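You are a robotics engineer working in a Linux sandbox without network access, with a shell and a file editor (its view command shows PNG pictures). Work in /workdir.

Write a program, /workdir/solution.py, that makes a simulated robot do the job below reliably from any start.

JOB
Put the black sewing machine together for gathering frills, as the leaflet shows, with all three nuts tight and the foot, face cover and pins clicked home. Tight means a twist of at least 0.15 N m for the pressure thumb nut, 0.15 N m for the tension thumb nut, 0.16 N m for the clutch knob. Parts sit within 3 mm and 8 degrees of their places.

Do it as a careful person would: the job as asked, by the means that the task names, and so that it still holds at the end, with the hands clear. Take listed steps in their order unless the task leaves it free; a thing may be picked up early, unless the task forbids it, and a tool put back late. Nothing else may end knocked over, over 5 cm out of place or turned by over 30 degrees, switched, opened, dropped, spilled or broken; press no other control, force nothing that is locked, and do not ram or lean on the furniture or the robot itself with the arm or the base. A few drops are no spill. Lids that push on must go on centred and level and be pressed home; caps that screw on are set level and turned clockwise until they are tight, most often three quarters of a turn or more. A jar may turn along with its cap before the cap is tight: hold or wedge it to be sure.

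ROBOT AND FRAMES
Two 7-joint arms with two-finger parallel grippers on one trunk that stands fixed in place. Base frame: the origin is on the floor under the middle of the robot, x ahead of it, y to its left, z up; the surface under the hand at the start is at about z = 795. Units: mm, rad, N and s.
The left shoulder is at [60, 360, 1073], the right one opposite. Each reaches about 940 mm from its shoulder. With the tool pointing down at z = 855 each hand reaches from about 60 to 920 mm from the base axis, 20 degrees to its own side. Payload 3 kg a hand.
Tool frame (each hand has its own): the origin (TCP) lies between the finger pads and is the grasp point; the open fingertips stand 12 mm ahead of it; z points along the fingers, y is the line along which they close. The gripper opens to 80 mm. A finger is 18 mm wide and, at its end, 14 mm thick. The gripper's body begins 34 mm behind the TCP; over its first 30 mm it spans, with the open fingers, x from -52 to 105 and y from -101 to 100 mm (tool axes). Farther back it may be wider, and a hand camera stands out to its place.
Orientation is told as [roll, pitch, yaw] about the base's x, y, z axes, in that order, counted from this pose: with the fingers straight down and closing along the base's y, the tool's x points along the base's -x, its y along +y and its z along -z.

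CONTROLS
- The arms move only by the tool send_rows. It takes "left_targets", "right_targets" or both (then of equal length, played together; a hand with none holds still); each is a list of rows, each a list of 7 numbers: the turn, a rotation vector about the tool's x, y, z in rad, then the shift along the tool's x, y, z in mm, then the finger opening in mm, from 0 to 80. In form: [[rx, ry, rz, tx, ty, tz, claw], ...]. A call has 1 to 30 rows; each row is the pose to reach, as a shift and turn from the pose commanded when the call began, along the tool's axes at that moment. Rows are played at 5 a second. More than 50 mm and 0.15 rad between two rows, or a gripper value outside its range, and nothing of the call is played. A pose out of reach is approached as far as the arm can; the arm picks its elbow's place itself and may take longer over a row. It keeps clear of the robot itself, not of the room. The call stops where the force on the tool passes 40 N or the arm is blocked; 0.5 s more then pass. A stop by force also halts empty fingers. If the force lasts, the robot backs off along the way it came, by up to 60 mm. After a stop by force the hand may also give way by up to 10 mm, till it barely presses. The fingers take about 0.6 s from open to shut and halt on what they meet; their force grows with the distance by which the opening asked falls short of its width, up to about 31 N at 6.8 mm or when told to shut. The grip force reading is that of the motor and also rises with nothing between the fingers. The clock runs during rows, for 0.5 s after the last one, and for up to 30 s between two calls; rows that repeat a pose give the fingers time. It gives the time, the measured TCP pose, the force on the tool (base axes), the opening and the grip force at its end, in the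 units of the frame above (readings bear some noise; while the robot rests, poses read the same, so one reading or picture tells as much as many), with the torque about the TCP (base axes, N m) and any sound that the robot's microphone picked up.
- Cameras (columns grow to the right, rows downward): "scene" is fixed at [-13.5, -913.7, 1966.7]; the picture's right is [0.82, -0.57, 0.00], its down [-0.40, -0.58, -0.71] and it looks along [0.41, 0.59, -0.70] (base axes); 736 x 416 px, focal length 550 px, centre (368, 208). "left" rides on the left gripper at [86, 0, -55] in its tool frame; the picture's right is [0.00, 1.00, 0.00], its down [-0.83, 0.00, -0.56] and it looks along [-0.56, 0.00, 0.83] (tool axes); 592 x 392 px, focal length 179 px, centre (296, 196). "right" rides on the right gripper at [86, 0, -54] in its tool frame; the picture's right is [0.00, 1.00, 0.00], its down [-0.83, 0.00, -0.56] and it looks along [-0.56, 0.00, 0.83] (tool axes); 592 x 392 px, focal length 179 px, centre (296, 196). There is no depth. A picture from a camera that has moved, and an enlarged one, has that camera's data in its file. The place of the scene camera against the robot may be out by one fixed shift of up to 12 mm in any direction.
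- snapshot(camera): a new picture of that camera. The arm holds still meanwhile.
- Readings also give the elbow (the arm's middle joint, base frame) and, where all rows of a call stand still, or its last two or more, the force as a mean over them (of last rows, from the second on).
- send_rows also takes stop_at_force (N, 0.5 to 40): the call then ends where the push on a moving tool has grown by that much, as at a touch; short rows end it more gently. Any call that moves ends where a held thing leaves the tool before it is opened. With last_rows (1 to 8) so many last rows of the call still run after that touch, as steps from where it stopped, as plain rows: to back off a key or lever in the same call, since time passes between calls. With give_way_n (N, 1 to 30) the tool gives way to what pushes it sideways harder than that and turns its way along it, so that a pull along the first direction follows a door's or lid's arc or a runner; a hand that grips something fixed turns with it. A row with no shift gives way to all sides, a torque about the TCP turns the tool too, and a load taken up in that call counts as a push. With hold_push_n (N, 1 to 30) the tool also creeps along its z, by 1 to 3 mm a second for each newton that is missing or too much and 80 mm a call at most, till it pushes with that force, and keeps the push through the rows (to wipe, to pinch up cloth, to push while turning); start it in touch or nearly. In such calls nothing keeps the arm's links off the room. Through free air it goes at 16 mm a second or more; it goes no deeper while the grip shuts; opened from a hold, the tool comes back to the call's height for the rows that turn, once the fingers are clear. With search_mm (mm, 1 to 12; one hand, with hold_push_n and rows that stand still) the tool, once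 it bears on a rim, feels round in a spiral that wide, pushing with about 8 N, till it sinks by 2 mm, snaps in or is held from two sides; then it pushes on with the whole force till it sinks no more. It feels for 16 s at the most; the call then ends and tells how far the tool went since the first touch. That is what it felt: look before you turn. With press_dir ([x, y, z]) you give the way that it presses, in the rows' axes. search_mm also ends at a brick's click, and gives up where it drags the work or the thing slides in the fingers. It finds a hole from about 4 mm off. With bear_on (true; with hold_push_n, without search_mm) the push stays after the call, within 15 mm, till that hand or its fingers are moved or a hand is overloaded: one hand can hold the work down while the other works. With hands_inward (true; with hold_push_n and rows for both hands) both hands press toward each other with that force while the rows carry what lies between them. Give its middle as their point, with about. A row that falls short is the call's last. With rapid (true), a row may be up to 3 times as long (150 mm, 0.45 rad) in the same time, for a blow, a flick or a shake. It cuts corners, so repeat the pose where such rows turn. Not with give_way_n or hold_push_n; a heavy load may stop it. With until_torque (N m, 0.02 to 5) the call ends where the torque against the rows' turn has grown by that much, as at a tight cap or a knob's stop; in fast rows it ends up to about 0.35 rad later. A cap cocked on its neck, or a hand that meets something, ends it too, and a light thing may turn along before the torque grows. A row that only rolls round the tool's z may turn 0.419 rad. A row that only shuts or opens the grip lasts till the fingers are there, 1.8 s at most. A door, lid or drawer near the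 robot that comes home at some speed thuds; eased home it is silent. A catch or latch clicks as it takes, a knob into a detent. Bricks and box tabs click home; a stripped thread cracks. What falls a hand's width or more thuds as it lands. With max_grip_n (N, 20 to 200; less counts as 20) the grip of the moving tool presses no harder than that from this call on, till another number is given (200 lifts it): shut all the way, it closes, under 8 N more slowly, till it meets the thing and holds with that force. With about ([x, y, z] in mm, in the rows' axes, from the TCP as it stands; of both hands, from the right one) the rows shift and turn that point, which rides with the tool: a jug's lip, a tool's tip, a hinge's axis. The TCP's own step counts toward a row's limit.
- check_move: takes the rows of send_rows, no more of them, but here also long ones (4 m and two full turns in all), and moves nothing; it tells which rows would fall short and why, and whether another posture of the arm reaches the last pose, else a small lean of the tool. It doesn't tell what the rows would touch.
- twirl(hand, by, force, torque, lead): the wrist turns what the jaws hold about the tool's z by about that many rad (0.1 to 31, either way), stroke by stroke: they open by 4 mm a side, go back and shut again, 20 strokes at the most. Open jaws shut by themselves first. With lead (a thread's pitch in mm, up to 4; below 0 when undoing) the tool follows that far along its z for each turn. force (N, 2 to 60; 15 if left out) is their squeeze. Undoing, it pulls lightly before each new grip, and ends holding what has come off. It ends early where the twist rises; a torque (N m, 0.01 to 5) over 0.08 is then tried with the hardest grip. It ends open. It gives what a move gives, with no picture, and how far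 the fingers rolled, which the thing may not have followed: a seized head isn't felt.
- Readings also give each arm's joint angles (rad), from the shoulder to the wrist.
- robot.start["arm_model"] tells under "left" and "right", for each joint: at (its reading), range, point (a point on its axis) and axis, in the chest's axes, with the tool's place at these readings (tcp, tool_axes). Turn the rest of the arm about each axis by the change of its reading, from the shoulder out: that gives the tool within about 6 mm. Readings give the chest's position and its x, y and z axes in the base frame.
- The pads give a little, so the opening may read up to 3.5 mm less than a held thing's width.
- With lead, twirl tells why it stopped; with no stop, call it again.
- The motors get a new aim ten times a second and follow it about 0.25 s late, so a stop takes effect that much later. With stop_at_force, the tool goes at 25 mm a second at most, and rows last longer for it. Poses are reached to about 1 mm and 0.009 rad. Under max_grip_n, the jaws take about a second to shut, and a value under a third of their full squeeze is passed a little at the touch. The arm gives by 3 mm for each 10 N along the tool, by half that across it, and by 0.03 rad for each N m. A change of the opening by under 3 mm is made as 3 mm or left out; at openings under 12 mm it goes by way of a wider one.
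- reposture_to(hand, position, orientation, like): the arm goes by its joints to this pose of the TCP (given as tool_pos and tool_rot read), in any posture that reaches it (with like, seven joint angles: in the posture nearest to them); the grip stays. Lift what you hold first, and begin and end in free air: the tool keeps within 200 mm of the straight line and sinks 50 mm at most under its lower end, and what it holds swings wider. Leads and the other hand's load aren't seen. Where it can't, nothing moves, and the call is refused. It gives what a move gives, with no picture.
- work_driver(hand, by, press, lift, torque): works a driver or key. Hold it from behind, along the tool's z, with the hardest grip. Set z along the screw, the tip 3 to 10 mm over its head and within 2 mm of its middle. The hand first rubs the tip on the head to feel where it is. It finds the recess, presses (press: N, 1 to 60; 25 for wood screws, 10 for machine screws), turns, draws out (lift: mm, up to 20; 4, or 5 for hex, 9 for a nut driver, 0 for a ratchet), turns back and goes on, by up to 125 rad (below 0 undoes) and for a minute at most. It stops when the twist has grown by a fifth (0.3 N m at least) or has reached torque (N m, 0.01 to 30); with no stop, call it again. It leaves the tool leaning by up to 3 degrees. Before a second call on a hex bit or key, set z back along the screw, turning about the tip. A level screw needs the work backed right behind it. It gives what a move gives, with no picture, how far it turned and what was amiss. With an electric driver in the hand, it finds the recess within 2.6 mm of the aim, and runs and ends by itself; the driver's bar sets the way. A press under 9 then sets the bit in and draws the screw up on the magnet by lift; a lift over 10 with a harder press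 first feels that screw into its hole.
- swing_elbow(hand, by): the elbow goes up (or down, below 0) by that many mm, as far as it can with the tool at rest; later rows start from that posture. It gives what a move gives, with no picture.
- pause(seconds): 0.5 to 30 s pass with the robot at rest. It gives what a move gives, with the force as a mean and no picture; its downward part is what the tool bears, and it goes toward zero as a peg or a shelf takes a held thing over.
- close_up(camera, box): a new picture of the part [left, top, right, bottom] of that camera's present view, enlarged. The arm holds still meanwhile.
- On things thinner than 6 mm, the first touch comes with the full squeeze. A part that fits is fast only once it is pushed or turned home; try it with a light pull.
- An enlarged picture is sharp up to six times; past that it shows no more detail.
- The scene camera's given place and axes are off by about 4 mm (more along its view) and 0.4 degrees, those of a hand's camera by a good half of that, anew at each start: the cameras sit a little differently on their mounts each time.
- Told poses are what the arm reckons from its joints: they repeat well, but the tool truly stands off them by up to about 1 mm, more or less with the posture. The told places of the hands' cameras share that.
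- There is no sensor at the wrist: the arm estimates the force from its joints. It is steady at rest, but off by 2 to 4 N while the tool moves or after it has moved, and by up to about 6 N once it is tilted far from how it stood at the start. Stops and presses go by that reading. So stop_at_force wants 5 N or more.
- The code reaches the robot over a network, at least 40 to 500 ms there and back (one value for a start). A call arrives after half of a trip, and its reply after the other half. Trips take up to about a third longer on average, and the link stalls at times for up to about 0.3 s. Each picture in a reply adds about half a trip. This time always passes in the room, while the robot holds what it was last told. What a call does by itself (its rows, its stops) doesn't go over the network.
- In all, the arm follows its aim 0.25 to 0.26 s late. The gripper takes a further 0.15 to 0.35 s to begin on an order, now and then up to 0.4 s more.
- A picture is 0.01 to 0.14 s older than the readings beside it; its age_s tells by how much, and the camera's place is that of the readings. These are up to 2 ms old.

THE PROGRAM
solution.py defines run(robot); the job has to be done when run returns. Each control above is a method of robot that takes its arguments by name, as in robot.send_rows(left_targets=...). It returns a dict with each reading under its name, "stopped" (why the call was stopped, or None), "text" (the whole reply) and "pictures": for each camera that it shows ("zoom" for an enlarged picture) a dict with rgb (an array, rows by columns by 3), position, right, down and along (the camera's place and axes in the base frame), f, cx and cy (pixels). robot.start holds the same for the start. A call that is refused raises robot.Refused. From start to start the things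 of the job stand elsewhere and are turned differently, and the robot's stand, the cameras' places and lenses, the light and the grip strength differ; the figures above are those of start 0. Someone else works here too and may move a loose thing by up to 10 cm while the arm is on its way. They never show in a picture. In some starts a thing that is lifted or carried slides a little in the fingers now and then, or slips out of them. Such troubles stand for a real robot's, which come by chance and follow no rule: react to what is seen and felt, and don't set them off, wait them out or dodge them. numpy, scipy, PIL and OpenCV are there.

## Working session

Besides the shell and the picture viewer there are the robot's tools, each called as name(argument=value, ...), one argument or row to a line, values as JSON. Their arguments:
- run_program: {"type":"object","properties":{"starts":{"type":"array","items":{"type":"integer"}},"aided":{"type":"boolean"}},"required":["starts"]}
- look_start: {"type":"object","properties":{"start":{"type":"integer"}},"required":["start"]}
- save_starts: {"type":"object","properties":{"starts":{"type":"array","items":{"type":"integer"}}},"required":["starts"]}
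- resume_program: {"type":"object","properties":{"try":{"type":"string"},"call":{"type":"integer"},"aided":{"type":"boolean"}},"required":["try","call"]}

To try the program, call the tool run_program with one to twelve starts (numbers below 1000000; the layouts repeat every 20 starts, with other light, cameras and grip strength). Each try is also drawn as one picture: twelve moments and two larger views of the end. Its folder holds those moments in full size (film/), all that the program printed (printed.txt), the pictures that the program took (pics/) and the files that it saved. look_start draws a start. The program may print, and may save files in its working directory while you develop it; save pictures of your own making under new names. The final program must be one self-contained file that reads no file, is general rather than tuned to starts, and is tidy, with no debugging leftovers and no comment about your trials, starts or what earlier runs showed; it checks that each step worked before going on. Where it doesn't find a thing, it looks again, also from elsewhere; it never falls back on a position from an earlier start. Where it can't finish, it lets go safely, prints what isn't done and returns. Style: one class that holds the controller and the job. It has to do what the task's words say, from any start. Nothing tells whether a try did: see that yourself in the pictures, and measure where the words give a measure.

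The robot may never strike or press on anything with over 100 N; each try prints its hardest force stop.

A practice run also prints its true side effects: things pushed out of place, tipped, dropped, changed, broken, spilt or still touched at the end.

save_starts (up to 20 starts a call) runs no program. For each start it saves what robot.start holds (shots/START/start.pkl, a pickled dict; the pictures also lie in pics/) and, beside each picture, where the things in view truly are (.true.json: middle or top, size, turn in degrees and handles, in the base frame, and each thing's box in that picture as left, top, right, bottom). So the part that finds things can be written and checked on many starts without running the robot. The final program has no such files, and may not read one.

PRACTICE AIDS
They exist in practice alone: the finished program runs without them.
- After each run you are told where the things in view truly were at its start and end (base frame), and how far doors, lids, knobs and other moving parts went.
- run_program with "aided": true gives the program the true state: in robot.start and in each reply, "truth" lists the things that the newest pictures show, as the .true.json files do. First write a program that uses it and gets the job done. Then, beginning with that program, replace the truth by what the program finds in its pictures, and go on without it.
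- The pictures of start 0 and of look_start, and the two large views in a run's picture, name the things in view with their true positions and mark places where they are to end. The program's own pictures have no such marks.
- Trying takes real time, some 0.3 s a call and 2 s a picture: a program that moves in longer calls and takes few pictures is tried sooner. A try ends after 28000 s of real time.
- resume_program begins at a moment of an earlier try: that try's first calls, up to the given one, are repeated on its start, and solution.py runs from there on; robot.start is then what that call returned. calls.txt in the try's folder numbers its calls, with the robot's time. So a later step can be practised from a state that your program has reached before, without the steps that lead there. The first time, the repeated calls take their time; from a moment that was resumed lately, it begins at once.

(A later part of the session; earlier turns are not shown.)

```bash
cd /workdir && cat src/d_eyes.py src/e_parts.py
```

```text
    # ---------------------------------------------------------------- seeing

    def shoot(self, hand, point, span):
        """An enlarged picture that is so many mm high round the point."""
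        whole = self.robot.start["pictures"][hand]
        middle = np.array([whole["cx"], whole["cy"]])
        local = apply(inv(self.eye(hand)), point)
        half = middle * np.clip(whole["f"] * span / 2 / local[2] / middle[1], 1 / 6, 1)
        centre = np.clip(middle + whole["f"] * local[:2] / local[2], half, 2 * middle - half)
        zoom = self.robot.close_up(camera=hand, box=[*map(float, centre - half), *map(float, centre + half)])
        zoom = zoom["pictures"]["zoom"]
        view = dict(hand=hand, rgb=np.asarray(zoom["rgb"], np.float32), told=camera_pose(zoom), f=zoom["f"],
                    screws=self.screws(hand), centre=np.array([zoom["cx"], zoom["cy"]]) - 0.5)
        return self.corrected(view)

    def corrected(self, view):
        hand = view["hand"]
        return dict(view, pose=twist(self.bias[hand] @ view["screws"]) @ view["told"] @ self.mount[hand])

    def eye(self, hand):
        return self.tool(hand) @ self.lens[hand] @ self.mount[hand]

    def face(self, hand, point, offsets, rolls=range(0, 360, 45)):
        """Brings the camera to the first of these offsets from the point that it can take, looking at it."""
        for offset in offsets:
            along = -unit(offset)
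            right = unit(np.cross(along, X + Z))
            camera = shift(*np.add(point, offset))
            camera[:3, :3] = np.c_[right, np.cross(along, right), along]
            ways = [[camera @ turn(Z, roll) @ turn(X, -15) @ inv(self.lens[hand])] for roll in rolls]
            cost, _, q = self.choose(hand, ways, need=20)
            if cost < 8 and self.travel(hand, q):
                return True
        return False

    @staticmethod
    def gilding(points, middles):
        """1 where these points of the bed lie on one of the diamonds, else 0."""
        x, y = np.moveaxis(np.abs(points[..., None, :2] - middles[:, :2]), -1, 0)
        return ((np.abs(x + y - 5.1) < 1.7) | (np.hypot(x, y - 8.1) < 1.6)).any(-1).astype(np.float32)

    def match_bed(self, views):
        """The machine's pose that best fits the black bed's front edge and its diamonds, and the score."""
        origin = shift(-80, 0, 0)
        points = plane(origin, (40, 210), 2)
        off_bed = (points[..., 0] < -89) | (np.abs(points[..., 1]) > 180)
        pattern = cv2.GaussianBlur(0.6 * off_bed + 1.5 * self.gilding(points, DIAMONDS), (0, 0), 0.8)
        best = 0, None
        for yaw in range(-10, 11):
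            frame = shift(460, 150, BED_HEIGHT) @ turn(Z, yaw)
            points = plane(frame, (260, 620), 2)
            seen = np.fmax.reduce([yellowness(sample(view, points)) for view in views])
            seen = np.nan_to_num(seen, nan=np.nanmean(seen) / 2)
            match = cv2.matchTemplate(seen, pattern.astype(np.float32), cv2.TM_CCOEFF_NORMED)
            if match.max() > best[0]:
                corner = np.unravel_index(match.argmax(), match.shape)
                frame[:3, 3] = points[tuple(np.add(corner, np.array(pattern.shape) // 2))]
                best = match.max(), frame @ inv(origin)
        return best

    def find_diamonds(self, view):
        """The diamonds that the view shows, as their places on the bed and their pixels."""
        middle = shift(0, 48, 0)
        rows = cv2.GaussianBlur(self.gilding(plane(middle, (80, 140), 1), DIAMONDS), (0, 0), 1)
        seen = np.nan_to_num(np.clip(yellowness(sample(view, plane(self.machine @ middle, (104, 164), 1))), 0, 80))
        match = cv2.matchTemplate(seen - cv2.blur(seen, (15, 15)), rows, cv2.TM_CCORR)
        match *= 1 - (plane(np.eye(4), (24, 24), 1) ** 2).sum(-1) / 1000
        bed = self.machine @ shift(*np.subtract(np.unravel_index(match.argmax(), match.shape), 24))
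        mark = cv2.GaussianBlur(self.gilding(plane(np.eye(4), (8, 8), 1 / 3), np.zeros((1, 3))), (0, 0), 1.5)
        found = []
        for diamond in DIAMONDS:
            seen = yellowness(sample(view, plane(bed @ shift(*diamond), (14, 14), 1 / 3)))
            if not seen.std() > 4:
                continue
            match = cv2.matchTemplate(seen, mark, cv2.TM_CCOEFF_NORMED)
            i, j = np.unravel_index(match.argmax(), match.shape)
            if match[i, j] > 0.78 and 0 < min(i, j) and max(i, j) < len(match) - 1:
                peak = [k + (a - c) / (2 * (a - 2 * b + c)) for k, (a, b, c) in
                        ((i, match[i - 1:i + 2, j]), (j, match[i, j - 1:j + 2]))]
                offset = np.r_[(np.array(peak) - len(match) // 2) / 3, 0]
                found.append([*diamond, *project(view, apply(bed, diamond + offset))])
        return np.array(found)

    def adjust(self, sightings):
        """Fits the machine's pose, the cameras' seats and the joints' zeros to the diamonds seen.

        Gives how far each sighting then misses.
        """
        guess = self.machine
        scatter = np.tile(np.repeat([0.004, 2.0, 0.0012], (3, 3, 7)), 2)

        def misses(x):
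            self.machine = guess @ twist([0, 0, *x[:4]])
            for hand, own in zip(HANDS, x[4:].reshape(2, 13)):
                self.mount[hand], self.bias[hand] = twist(own[:6]), own[6:]
            out = []
            for view, found in sightings:
                view, points = self.corrected(view), apply(self.machine, found[:, :3])
                out.append((project(view, points) - found[:, 3:]) * apply(inv(view["pose"]), points)[:, 2:] / view["f"])
            return out

        def weighted(x):
            return np.concatenate([x[4:] / scatter, [(guess[2, 3] + x[3] - BED_HEIGHT) / 2]]
                                  + [miss.ravel() / 0.06 / np.sqrt(len(miss)) for miss in misses(x)])

        fit = least_squares(weighted, np.zeros(30), loss="soft_l1", x_scale="jac")
        return np.array([np.median(np.linalg.norm(miss, axis=1)) for miss in misses(fit.x)])

    def find_machine(self):
        """Finds the machine roughly, from high above."""
        self.fixed["unknown"] = [box((200, 1500), (-1500, 1500), (0, 1045))]
        views = []
        for x, y in ((480, -30), (480, 330), (400, 150), (600, 450), (600, 150), (600, -150)):
            hand = HANDS[y < 200]
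            if self.face(hand, (x, y, BED_HEIGHT), [(-40, 0, 520), (-120, 0, 480)]):
                views.append(self.shoot(hand, (x, y, BED_HEIGHT), 560))
            if len(views) > 1:
                score, self.machine = self.match_bed(views)
                if score > 0.5:
                    break
        else:
            raise RuntimeError("the machine was not found")
        del self.fixed["unknown"]
        self.fixed["leaflet"] = [box((70, 460), (-690, -70), (TABLE, 210), self.machine)]
        self.set_furniture()

    def set_furniture(self):
        self.fixed["machine"] = [box(*spans, self.machine) for spans in MACHINE]
        self.fixed["room"] = [box(*spans, self.machine) for spans in ROOM]

    def calibrate(self):
        """Looks at the bed's diamonds from many sides with each hand, and fits machine and hands to them."""
        sightings = []
        for hand, side in (("left", 1), ("right", -1)):
            looks = [((-30, 0, 250), (0, 180)), ((-70, 30 * side, 250), (90, -90)), ((-130, 0, 270), (180, 135, 225)),
                     ((-170, 0, 150), range(0, 360, 45)), ((-70, 170 * side, 160), range(0, 360, 45)),
                     ((70, 150, 280) if side > 0 else (60, -40, 370), (0, 90, 180, 270))]
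            for offset, rolls in looks:
                point = apply(self.machine, (-71 + 50 * (offset[0] > 0), 48, 0))
                if self.face(hand, point, [offset, np.multiply(offset, 1.3)], rolls):
                    first = all(view["hand"] != hand for view, _ in sightings)
                    view = self.shoot(hand, point, 280 if first else 190)
                    found = self.find_diamonds(view)
                    if len(found) > 4:
                        sightings.append((view, found))
                        misses = self.adjust(sightings)
                        if misses.max() > 1.5:
                            sightings.pop(misses.argmax())
        if len(sightings) < 3:
            raise RuntimeError("the machine's bed is not seen well enough")
        self.adjust(sightings)
        self.doubt = {hand: max(0, 4 - sum(view["hand"] == hand for view, _ in sightings)) for hand in HANDS}
        self.set_furniture()

    def find_leaflet(self):
        """Finds the leaflet, which stands in the arms' way, by its white margin."""
        point = apply(self.machine, (200, -420, 40))
        if self.face("right", point, [(-260, 0, 430), (-330, 0, 400), (-330, 120, 400)]):
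            score, pose = self.match_leaflet([self.shoot("right", point, 700)])
            if score > 0.3:
                self.fixed["leaflet"] = [box((0, 40), (-216, 216), (0, 308), pose @ LEAFLET_SLOPE),
                                         box((130, 300), (-216, 216), (0, 200), pose)]

    def match_leaflet(self, views):
        edges = outline([(305, -213), (0, -213), (0, 213), (305, 213), (305, -213)], 0, 30)
        inside, outside = (apply(LEAFLET_SLOPE @ turn(Y, -90), edges[:, :3] + k * edges[:, 3:]) for k in (4, -8))
        papers = [self.tint(cv2.blur(view["rgb"], (3, 3)), "steel") * np.minimum(1, view["rgb"][..., 1] / 120)
                  for view in views]
        pose = self.machine @ shift(190, -390, TABLE)
        for step in (6, 1.5):
            places = plane(pose, (25 * step, 30 * step), step).reshape(-1, 1, 3)
            tries = []
            for yaw in np.arange(-20, 21) * step / 3:
                spin = pose[:3, :3] @ turn(Z, yaw)[:3, :3]
                score = sum(np.nan_to_num(sample(view, places + inside @ spin.T, paper)
                                          - sample(view, places + outside @ spin.T, paper)).mean(1)
                            for view, paper in zip(views, papers))
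                tries.append((score.max(), score.argmax(), yaw))
            score, place, yaw = max(tries)
            pose = pose @ turn(Z, yaw)
            pose[:3, 3] = places[place, 0]
        return score, pose

    @staticmethod
    def blotch(view, pose):
        """How many mm a pixel of the view covers at the pose."""
        return np.linalg.norm(pose[:3, 3] - view["pose"][:3, 3]) / view["f"]

    def scan(self, view, kind, frame, half):
        """The places within so far of the frame's origin where the view looks most like a part of this kind."""
        model, lying = KINDS[kind], "around" in KINDS[kind]
        level = (model["face"] if lying else model["edges"][0])[0, 2]
        reach = np.hypot(*model["size"][:2]) + 9 * lying
        step = max(0.5, 0.9 * self.blotch(view, frame), reach / 60)
        points = plane(frame @ shift(z=level), np.add(half, reach + step), step)
        border = round(reach / step) + 1
        rows, columns = np.array(points.shape[:2]) - 2 * border

        def mean(image, places, weights=None):
            """For each place of the part, the mean of the image at these points of it."""
            corners = np.round(apply(spin, places[:, :3])[:, :2] / step).astype(int) + border
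            weights = np.ones(len(places), np.float32) if weights is None else weights
            return sum(image[i:i + rows, j:j + columns] * w for (i, j), w in zip(corners, weights)).real / len(places)

        if lying:
            odd = np.nan_to_num(sample(view, points, self.oddness(view, frame)))
        else:
            edges, seen = np.vstack([e for e in model["edges"] if abs(e[0, 2] - level) < 2]), sample(view, points)
            gx, gy = (np.nan_to_num(cv2.Sobel(vivid(seen), cv2.CV_32F, *d)) for d in ((0, 1), (1, 0)))
            field = ((gx + 1j * gy) ** 2).sum(2) / ((gx ** 2 + gy ** 2).sum(2) + 25)
            tint = np.nan_to_num(self.tint(seen, model["colour"])).astype(np.float32)
        period = model.get("period", 0)
        best, best_yaw = np.zeros((rows, columns), np.float32), np.zeros((rows, columns))
        for yaw in np.arange(0, period or 1, np.clip(150 * step / reach, 5 * lying, 10) if period else 1):
            spin = turn(Z, yaw)
            if lying:
                score = mean(odd, model["face"][::2]) - mean(odd, model["around"][::2])
            else:
                across = (apply(spin, edges[:, 3:]) @ (1, -1j, 0)).astype(np.complex64)
                score = mean(field, edges, across ** 2) * (0.3 + 0.7 * mean(tint, model["face"][::2]))
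            best_yaw[score > best] = yaw
            best = np.maximum(best, score)
        peaks = np.argwhere((best == ndimage.maximum_filter(best, int(20 / step))) & (best > 0.15))
        peaks = sorted(map(tuple, peaks), key=lambda peak: -best[peak])
        return [(best[peak], frame @ shift(*(np.array(peak) - (rows // 2, columns // 2)) * step) @ turn(Z, best_yaw[peak]))
                for peak in peaks[:16 if "of" in model else 6]]

    def oddness(self, view, pose):
        """From 0 to 1, how much each pixel differs from the ground at the pose: the wooden table or the black bed."""
        rgb = cv2.GaussianBlur(view["rgb"], (0, 0), max(0.5, 0.7 / self.blotch(view, pose)))
        if pose[2, 3] > self.machine[2, 3] - 20:
            return np.clip(rgb[..., 1] / 80 - 1, 0, 1)
        hue = -np.diff(np.log(rgb + 10), axis=2)
        wood = np.median(hue[hue.sum(2) >= min(0.45, hue.sum(2).max())], axis=0)
        return np.clip(np.linalg.norm((hue - wood) / (0.16, 0.3), axis=2) - 0.25, 0, 1).astype(np.float32)

    @staticmethod
    def tint(rgb, colour):
        """From 0 to 1, how well these pixels fit the colour."""
        red, green, blue = np.moveaxis(rgb + 8, -1, 0)
        grey = np.clip((blue / red - 0.62) / 0.16, 0, 1)
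        if colour == "brass":
            yellow = np.clip((green - blue) / red / 0.15 - 1.6, 0, 1) * np.clip((green / red - 0.62) / 0.1, 0, 1)
            return np.maximum(yellow, np.clip((green - 230) / 20, 0, 1))
        if colour == "red":
            return np.clip((0.68 - green / red) / 0.08, 0, 1) * np.clip((blue / green - 0.75) / 0.1, 0, 1)
        return grey * np.clip((200 - green) / 40, 0, 1) if colour == "black" else grey

    def contrasts(self, view, kind, poses):
        """The change of colour across and along each of the part's edge points, for each of the poses."""
        edges, reach, out = np.vstack(KINDS[kind]["edges"]), max(0.3, self.blotch(view, poses[0])), []
        for way in (edges[:, 3:], np.cross(Z, edges[:, 3:])):
            a, b = (vivid(sample(view, spread(poses, edges[:, :3] + side * way))) for side in (-reach, reach))
            out.append(np.nan_to_num(((a - b) ** 2).sum(2)))
        return out

    def likeness(self, view, kind, poses):
        """For each of the poses, how well the part fits the view, up to 1."""
        model, poses = KINDS[kind], np.reshape(poses, (-1, 4, 4))
        if "around" in model:
            odd = self.oddness(view, poses[0])
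            face, around = (np.nan_to_num(sample(view, spread(poses, model[points][:, :3]), odd), nan=unseen).mean(1)
                            for points, unseen in (("face", 0), ("around", 1)))
            return face - around
        across, along = self.contrasts(view, kind, poses)
        return ((across - along) / (across + along + 1.2)).mean(1)

    def settle(self, view, kind, pose):
        """The pose nearby at which the part fits the view best, and how well, from 0 to 1."""
        model = KINDS[kind]
        swing = 1 / max(model["size"][:2])
        freedoms = [np.r_[0, 0, 0, X], np.r_[0, 0, 0, Y]] + [np.r_[swing * Z, 0, 0, 0]] * ("period" in model)
        steps = np.stack(np.meshgrid(*[(0, -1, 1, -2, 2)] * len(freedoms)), -1).reshape(-1, len(freedoms)) @ freedoms
        for size in np.array([1, 1, 0.5, 0.25, 0.1]) * max(0.8 if "around" in model else 0.4, self.blotch(view, pose)):
            poses = pose @ np.array([twist(step * size) for step in steps])
            if "around" in model:
                pose = poses[self.likeness(view, kind, poses).argmax()]
            else:
                across, along = self.contrasts(view, kind, poses)
                pose = poses[(across ** 0.25 - 0.5 * along ** 0.25).sum(1).argmax()]
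        if "around" in model:
            return 0.8 * self.likeness(view, kind, pose)[0], pose
        tint = np.nan_to_num(self.tint(sample(view, spread([pose], model["face"][:, :3])), model["colour"]))
        return self.likeness(view, kind, pose)[0] * (0.3 + 0.7 * tint.mean()), pose

    def ground(self, kind, point):
        """The frame at about the point in which a part of this kind would stand: on the bed, tray or table."""
        x, y, z = apply(inv(self.machine), point)
        if z > -20:
            return self.machine @ shift(x, y, 0)
        on_stand = "tray" in KINDS[kind]
        on_tray = on_stand if self.tray is None else (np.abs(apply(inv(self.tray), point)[:2]) < (95, 57)).all()
        return self.machine @ shift(x, y, TABLE + on_tray * (TRAY_HEIGHT if on_stand else TRAY_FLOOR))

    def in_sight(self, view, pose):
        """Whether the place is on the table, with nothing fixed between it and the camera."""
        x, y, _ = apply(inv(self.machine), pose[:3, 3])
        ray = np.linspace(pose[:3, 3] + 8 * Z, view["pose"][:3, 3], 60)
        return TABLE_FRONT < x and y > -690 and self.box_gap(ray[None], 0, self.obstacles([*self.parts, "tray"]))[0] > 0

    def identify(self, view, point, kinds):
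        """The part, of one of these kinds, that the view shows at the point."""
        found = [dict(score=0)]
        for kind in kinds:
            for _, pose in self.scan(view, kind, self.ground(kind, point), (14, 14))[:1]:
                score, pose = self.settle(view, kind, pose)
                found.append(dict(kind=kind, pose=pose, score=score))
        return max(found, key=lambda part: part["score"] * (1.5 if part.get("kind") == "wheel" else 1))

    def known(self, point):
        """The name of the part that is known to stand at the point."""
        return next((name for name, part in self.parts.items()
                     if self.box_gap(np.r_[point[:2], part["pose"][2, 3] + 1][None, None], 0, [self.part_box(part)]) < 3), None)

    def note(self, part):
        """Enters a sighting, unless it has proved false twice or there are better ones of its place or kind."""
        kind, place = part["kind"], part["pose"][:3, 3]
        rival = self.known(place)
        if rival and self.parts[rival]["score"] > part["score"] - 0.3 * (self.parts[rival]["kind"] == "wheel"):
            return
        if sum(false["kind"] == kind and np.linalg.norm(false["pose"][:3, 3] - place) < 10 for false in self.refuted) > 1:
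            return
        self.parts.pop(rival, None)
        names = [name for name in NAMES if NAMES[name] == KINDS[kind].get("of", kind) and name not in self.done]
        name = min(names, key=lambda name: self.parts[name]["score"] if name in self.parts else 0, default=None)
        former = self.parts.get(name, dict(kind=kind, score=0))
        if name and former["score"] < part["score"] and ("of" in KINDS[former["kind"]] or "of" not in KINDS[kind]):
            self.parts[name] = part

    def look_over(self, hand, point, height=430, slant=0, lost=None):
        """Looks down on the table round the point, and closely at all that may be a part.

        A lost part is also looked for on the bed, and lying on its side.
        """
        toward = unit(np.r_[self.arms[hand]["point"][0, :2] - point[:2], 0])
        if not self.face(hand, point, [height * Z + toward * (slant + d) for d in (0, 50, 100, 150, -slant)]):
            return
        view, zooms, seen = self.shoot(hand, point, height), [], []
        kinds = LOOSE + (toppled(lost) if lost else [])
        fields = [(kind, self.ground(kind, point), (0.7 * height,) * 2) for kind in kinds]
        fields += [(kind, self.machine, (85, 176)) for kind in kinds if lost and KINDS[kind].get("of", kind) == NAMES[lost]]
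        hints = [(score + (kind == "wheel" and score > 0.4), pose) for kind, frame, half in fields
                 for score, pose in self.scan(view, kind, frame, half) if score > 0.3 and self.in_sight(view, pose)]
        for _, pose in sorted(hints, key=lambda hint: -hint[0]):
            place, name = pose[:3, 3], self.known(pose[:3, 3])
            if name and self.parts[name]["score"] > 0.6 or any(np.linalg.norm(place - p) < 18 for p in seen):
                continue
            seen.append(place)
            zoom = next((z for z in zooms if (np.abs(project(z, place) - z["rgb"].shape[1::-1] * np.array(0.5)) < 90).all()), None)
            zooms.append(zoom or self.shoot(hand, place, 170))
            own = [kind for kind, frame, _ in fields if frame is self.machine]
            part = self.identify(zooms[-1], place, own if place[2] > self.machine[2, 3] - 20 else kinds)
            if part["score"] > 0.42 and self.in_sight(view, part["pose"]):
                self.note(part)

    def survey(self):
        for k, (hand, x, y) in enumerate(SURVEY + SECOND_SURVEY):
            if k < len(SURVEY) or any(name not in self.parts for name in NAMES if NAMES[name] != "pin"):
                self.look_over(hand, apply(self.machine, (x, y, TABLE)))
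        self.place_tray()

    def place_tray(self):
        """Places the tray, and the pins that stand in it, by the felts and the washer."""
        if not all(name in self.parts for name in ("felt 1", "felt 2")):
            return
        a, b = (self.parts[name]["pose"][:3, 3] for name in ("felt 1", "felt 2"))
        if abs(np.linalg.norm(a - b) - 55) > 4:
            return
        ahead = self.parts["washer"]["pose"][:3, 3] - a if self.tray is None and "washer" in self.parts else None
        ahead = -Y if ahead is None and self.tray is None else self.tray[:3, 0] if ahead is None else ahead
        x, y, _ = (a - b) * np.sign((a - b) @ ahead)
        self.tray = shift(*(a + b) / 2) @ turn(Z, np.degrees(np.arctan2(y, x))) @ shift(37.5, -30, 0)
        self.fixed["tray"] = [box((-95, 95), (-57, 57), (-TRAY_HEIGHT, -6), self.tray)]
        self.fixed["cups"] = [box((x - 8, x + 8), (22, 38), (-6, 20), self.tray) for x in (35, 71)]
        for name, x in (("pin 1", 35), ("pin 2", 71)):
            if name not in self.taken:
                self.parts[name] = placed("pin", self.tray @ shift(x, 30, -7))
```

```bash
cd /workdir && cat src/f_plan.py src/h_job.py
```

```text
    # ---------------------------------------------------------------- choosing how to carry a part

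    @staticmethod
    def width(name, hold):
        """How wide the part is between the fingers, across it or from end to end."""
        return KINDS[NAMES[name]]["size"][2] if abs(hold[2, 1]) > 0.7 else STEPS[name]["width"]

    def open_width(self, name, hold):
        return self.width(name, hold) + 14

    def seat(self, name):
        return self.machine @ STEPS[name]["seat"]

    def plan_pick(self, hand, name, hold, spot=None):
        """How the hand gets this hold on the part, where it is or at the spot: cost, way and posture."""
        part = spot or self.parts[name]
        pose, grip = part["pose"], upright(part) @ hold
        if grip[2, 2] > (-0.45 if "of" in KINDS[part["kind"]] else -0.3):
            return np.inf, None, None
        turns = range(0, 360, KINDS[part["kind"]].get("period", 30 if grip[2, 2] < -0.99 else 15))
        from_front = part["kind"] == "foot" and grip[2, 2] > -0.54
        back = pose @ shift(-45, 0, 45) @ inv(pose) if from_front else shift(z=HOVER)
        ways = [[back @ pose @ turn(Z, angle) @ grip, pose @ turn(Z, angle) @ grip] for angle in turns]
        on_bed = pose[2, 3] > self.machine[2, 3] - 5
        with self.supposing(**{name: part}):
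            return self.choose(hand, ways, self.open_width(name, hold), [name, "room", "tray"] + ["machine"] * bool(on_bed))

    def plan_fit(self, hand, name, hold):
        """How the hand takes the part to its seat with this hold: cost, way and posture."""
        step, seat, ways = STEPS[name], self.seat(name), []
        for roll in step.get("rolls", ALL_ROUND):
            home = seat @ shift(z=step.get("ends", 0)) @ turn(Z, roll) @ hold
            if name == "foot":
                ways.append([seat @ shift(*offset) @ hold for offset in ((-70, 0, 22), (-45, 0, 0), (-5, 0, 0))])
            else:
                stroke = [home @ turn(Z, angle) for angle in (85, 170)] * step.get("screw", False)
                ways.append([shift(*seat[:3, 2] * (step["meets"] + 22 - step.get("ends", 0))) @ home, home, *stroke])
        with self.supposing(**{name: None}):
            return self.choose(hand, ways, step["width"] + 6, ["machine", *self.done], need=0)

    def takers(self, name, holds=None):
        """The hands and holds that can take the part to its seat, each with its cost, the best first."""
        takers = [(self.plan_fit(hand, name, hold)[0] + self.doubt[hand], hand, hold)
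                  for hand in HANDS for hold in holds or STEPS[name]["grasps"]]
        return ranked(takers)[:4]

    def givers(self, name):
        """The hands and holds that can take the standing part away from where it is, the best first."""
        tip, givers = KINDS[NAMES[name]]["tip"], []
        for leans in ((0,), (15, -15), (30, -30), (45, -45), (-55,)):
            holds = [grasp(tip + 9 * np.sin(np.radians(abs(lean))) * (tip < 9), lean) for lean in leans]
            if name == "cover":
                holds = [turn(Z, angle) @ hold for hold in holds for angle in range(0, 180, 30)]
            if name in ("plate", "foot") and leans[0]:
                holds += [shift(z=tip) @ turn(X, side) @ shift(z=-tip) @ hold for hold in holds for side in (-10, 10)]
            givers += [(self.plan_pick(hand, name, hold)[0] + self.doubt[hand] + abs(leans[0]) / 30, hand, hold)
                       for hand in HANDS for hold in holds]
            if min(givers, key=cheapest)[0] < 7 and (leans[0] or name != "foot"):
                break
        if min(givers, key=cheapest)[0] > 12:
            givers += [(self.plan_pick(hand, name, hold)[0] + 3, hand, hold)
                       for hand in HANDS for hold in self.awkward_holds(hand, name)]
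        return ranked(givers)

    def awkward_holds(self, hand, name):
        """Breeds holds that lean every way, each with a posture, till hand and arm have the most room."""
        model, pose, half = KINDS[NAMES[name]], self.parts[name]["pose"], STEPS[name]["width"] / 2
        height, lowest = model["size"][2], model["tip"] if name in ("plate", "cover", "wheel") else 0.5
        low, high = self.arms[hand]["limits"]
        bounds = np.array([(0, -70, -21, 0), (360, 45, 21, 6)])
        genes = np.c_[self.random.uniform(*bounds, (1500, 4)), self.seeds(1500) + (0, 1, 0, -1, 0, 0, 0)]
        for scatter in 0.85 ** np.arange(20):
            yaw, lean, side, rise = np.clip(genes[:, :4], *bounds).T
            yaw = np.round(yaw / 180) * 180 if name in ("plate", "foot") else yaw
            across, along = np.sin(np.radians(np.abs((side, lean))))
            tip = np.maximum((half + 13) * across + 7 * along + lowest, height - 18) + rise
            holds = np.array([shift(z=z) for z in tip])
            holds[:, :3, :3] = Rotation.from_euler("ZXY", np.c_[yaw, side, -lean], degrees=True).as_matrix()
            holds = holds @ grasp(0)
            tools = pose @ holds
            q, good = self.solve(hand, tools, genes[:, 4:], 12)
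            merit = np.min([3 * self.box_gap(*self.hand_balls(hand, tools, fingers=False), self.obstacles()),
                            3 * self.box_gap(*self.hand_balls(hand, tools, 2 * half + 14), self.obstacles([name, "room", "tray"])),
                            self.gap(hand, q, with_hand=False), 2 * self.slack(hand, tools) + 2,
                            200 * np.minimum(q - low, high - q).min(1) - 12, 10 * (height - tip - half * across) - 18,
                            np.where(good, 25 - abs(side) / 3, -50)], axis=0)
            best = np.argsort(-merit)[:40]
            genes = np.c_[yaw, lean, side, rise, q][best]
            noise = self.random.normal(0, (15, 8, 4, 1, *[0.3] * 7), (280, 11))
            genes = np.r_[genes, np.tile(genes, (7, 1)) + scatter * noise]
        best = best[merit[best] > 0][::10]
        self.found[hand] += list(q[best])
        return holds[best]

    def free_spots(self, name, kind):
        """Where the part, standing or lying as this kind, has room, the middle between the arms first."""
        places = plane(self.machine @ shift(0, -60, TABLE), (225, 500), 25).reshape(-1, 3)
        radius = np.hypot(*KINDS[kind]["size"][:2])
        keep_free = [box(*spans, self.machine) for spans in WORKING_ROOM]
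        room = self.box_gap(places[:, None] + 5 * Z, radius, self.obstacles([name, "room"]) + keep_free)
        cost = np.linalg.norm(places[:, :2] - (430, 0), axis=1) + 6 * np.maximum(0, 70 - room)
        cost[(room < 25) | (apply(inv(self.machine), places)[:, 0] < radius - 230)] = np.inf
        for place in self.shunned:
            cost[np.linalg.norm(places - place, axis=1) < radius + 50] = np.inf
        spots = []
        for k in np.argsort(cost)[:np.isfinite(cost).sum()]:
            if len(spots) < 10 and all(np.linalg.norm(places[k] - spot) > 60 for spot in spots):
                spots.append(places[k])
        poses = [shift(*spot) @ turn(Z, yaw) for spot in spots for yaw in range(0, KINDS[kind].get("period", 1), 45)]
        return [placed(kind, pose) for pose in [self.machine @ spot for spot in BED_SPOTS] * (kind == "foot") + poses]

    def parking_spot(self, hand):
        """A free spot at which the hand can put down what it holds, standing if that can be."""
        name, hold = self.held[hand]
        for kind in [NAMES[name]] + toppled(name):
            best = np.inf, None
            for spot in self.free_spots(name, kind):
                best = min(best, (self.plan_pick(hand, name, hold, spot)[0], spot), key=cheapest)
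                if best[0] < 4:
                    break
            if best[1]:
                return best[1]
        raise RuntimeError("there is no room to put it down")

    def plan_relay(self, name, kind, takers, givers, limit=np.inf):
        """The hand, hold and spot by which the part gets to where one of the takers can have it as this kind."""
        best = limit, None
        for spot in self.free_spots(name, kind) if takers and givers else []:
            onward = min(fit + self.plan_pick(hand, name, hold, spot)[0] for fit, hand, hold in takers)
            for cost, hand, hold in givers[:8]:
                if cost + onward < best[0]:
                    there = self.plan_pick(hand, name, hold, spot)[0] / 2
                    best = min(best, (cost + there + onward, (hand, hold, spot)), key=cheapest)
            if best[1] and best[0] < givers[0][0] + takers[0][0] + 8:
                break
        return best[1]

    def plan_direct(self, name, takers):
        """The cost of the best way straight to the seat, and its hand and hold."""
        return min(((fit + self.plan_pick(hand, name, hold)[0], (hand, hold, None)) for fit, hand, hold in takers),
                   key=cheapest, default=(np.inf, None))

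    def plan_standing(self, name):
        """The hand and hold that take the part on, and the spot where it is to be taken anew, if it must be."""
        takers = self.takers(name)
        cost, direct = self.plan_direct(name, takers)
        awkward = takers and cost > takers[0][0] + 7
        return awkward and self.plan_relay(name, NAMES[name], takers, self.givers(name), cost) or cost < np.inf and direct

    def plan_toppled(self, name):
        """The same for a part that lies. A pin goes straight to its socket; the others are stood up first."""
        part = self.parts[name]
        kind, tip, back = part["kind"], KINDS[part["kind"]]["tip"], inv(upright(part))
        holds = [back @ turn(Z, yaw) @ grasp(max(tip, 0.5 + 9 * np.sin(np.radians(abs(lean)))), lean)
                 for yaw in (0, 90, 180, 270) for lean in ((0,) if kind == "lying pin" else (30, 18, 0, -20, -42, -52))]
        givers = ranked((self.plan_pick(hand, name, hold)[0] + self.doubt[hand], hand, hold) for hand in HANDS for hold in holds)
        if kind == "lying pin":
            takers = self.takers(name, [shift(z=16) @ hold for hold in holds[::2]])
            cost, plan = self.plan_direct(name, takers)
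            plan = cost < 16 and plan
        else:
            takers = self.takers(name) + [(6, hand, grasp(KINDS[NAMES[name]]["tip"])) for hand in HANDS]
            plan = self.plan_relay(name, NAMES[name], takers, [giver for giver in givers if giver[2][2, 2] < -0.55], 30)
            takers = [(0, hand, hold) for hand in HANDS for hold in holds if hold[2, 2] < -0.7]
        return plan or self.plan_relay(name, kind, takers, givers)

    def troublesome(self, name):
        """Whether the part stands in the hands' way to the foot's seat, or will be hard to get at later."""
        if name == "foot":
            return False
        hold, seat = STEPS["foot"]["grasps"][0], self.seat("foot")
        balls = self.hand_balls("left", [seat @ shift(x, 0, 0) @ hold for x in (-45, -25, -5)], 20, load=False)
        if self.box_gap(*balls, [self.part_box(self.parts[name])]).min() < 8:
            return True
        earlier = list(STEPS)[:list(STEPS).index(name)]
        with self.supposing(**{step: placed(NAMES[step], self.seat(step)) for step in earlier}):
            later = self.givers(name)
        return not later or later[0][0] > 7 and self.givers(name)[0][0] < later[0][0] - 2

    # ---------------------------------------------------------------- the job

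    def search(self, name):
        """Looks for a part that is not in the map: round where it was last, everywhere, then from other places.

        A faint sighting counts only after some more looks have shown nothing better.
        """
        places = [apply(self.machine, (x, y, TABLE)) for _, x, y in SURVEY + SECOND_SURVEY]
        if name in self.last_seen:
            last = np.r_[self.last_seen[name][:2, 3], places[0][2]]
            places = [last] + sorted(places, key=lambda place: np.linalg.norm(place - last))
        for height, slant, scatter in ((430, 0, 0), (300, 150, 60)):
            for k, place in enumerate(places + self.random.normal(0, (scatter, scatter, 0), (len(places), 3))):
                self.look_over(HANDS[bool(place[1] < 40)], place, height, slant, name)
                self.place_tray()
                if name in self.parts and self.parts[name]["score"] > 0.68 - 0.04 * k:
                    return
        raise LookupError(f"the {name} was not found")

    def advance(self, name):
        """Does the next thing that the part needs."""
        if self.held:
            holder = next(iter(self.held))
            self.put_down(holder, self.parking_spot(holder))
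        elif name not in self.parts:
            self.search(name)
        else:
            plan = self.plan_toppled(name) if self.parts[name]["kind"] in toppled(name) else self.plan_standing(name)
            if not plan:
                self.lose(name)
                raise RuntimeError("no arm can take it to its seat")
            hand, hold, spot = plan
            self.pick(hand, name, hold)
            if spot:
                self.put_down(hand, spot)
            else:
                self.fit(hand)

    def make_room(self, name):
        """Moves a part that would be in the way, or hard to get at, to a better place."""
        with self.supposing(**dict.fromkeys(self.parts)):
            takers = self.takers(name)
        relay = self.plan_relay(name, NAMES[name], takers, self.givers(name))
        if relay:
            self.pick(relay[0], name, relay[1])
            self.put_down(relay[0], relay[2])

    def attempt(self, action, *arguments):
        """Tells whether the action went through."""
        try:
            action(*arguments)
        except (RuntimeError, ValueError, self.robot.Refused) as trouble:
            print(*arguments, "-", trouble)
            return False
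        return True

    def assemble(self):
        for action in (self.find_machine, self.calibrate, self.find_leaflet, self.survey):
            if not any(self.attempt(action) for _ in range(3)):
                raise LookupError("the machine and its parts could not be surveyed")
        for name in STEPS:
            if name in self.parts and not self.held and self.troublesome(name):
                self.attempt(self.make_room, name)
        for name in STEPS:
            for _ in range(30):
                if name not in self.done:
                    self.attempt(self.advance, name)
            if name not in self.done:
                raise LookupError(f"the {name} could not be fitted")

    def clear_hand(self, hand):
        """Puts down what the hand holds, or lets go of it where it is stuck, and takes the arm away."""
        if hand in self.held and not any(self.attempt(self.advance, self.held[hand][0]) for _ in range(3) if hand in self.held):
            if hand in self.held:
                self.release(hand, None, -self.tool(hand)[:3, 2])
        self.withdraw(hand)
        self.park(hand)

    def work(self):
        try:
            self.assemble()
        except LookupError as failure:
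            print("Giving up:", failure)
        for hand in sorted(HANDS, key=lambda hand: hand not in self.held):
            any(self.attempt(self.clear_hand, hand) for _ in range(3))
        left = [name for name in STEPS if name not in self.done]
        print("Not done: " + ", ".join(left) if left else "The machine is put together.")


def run(robot):
    SewingMachineJob(robot).work()
```

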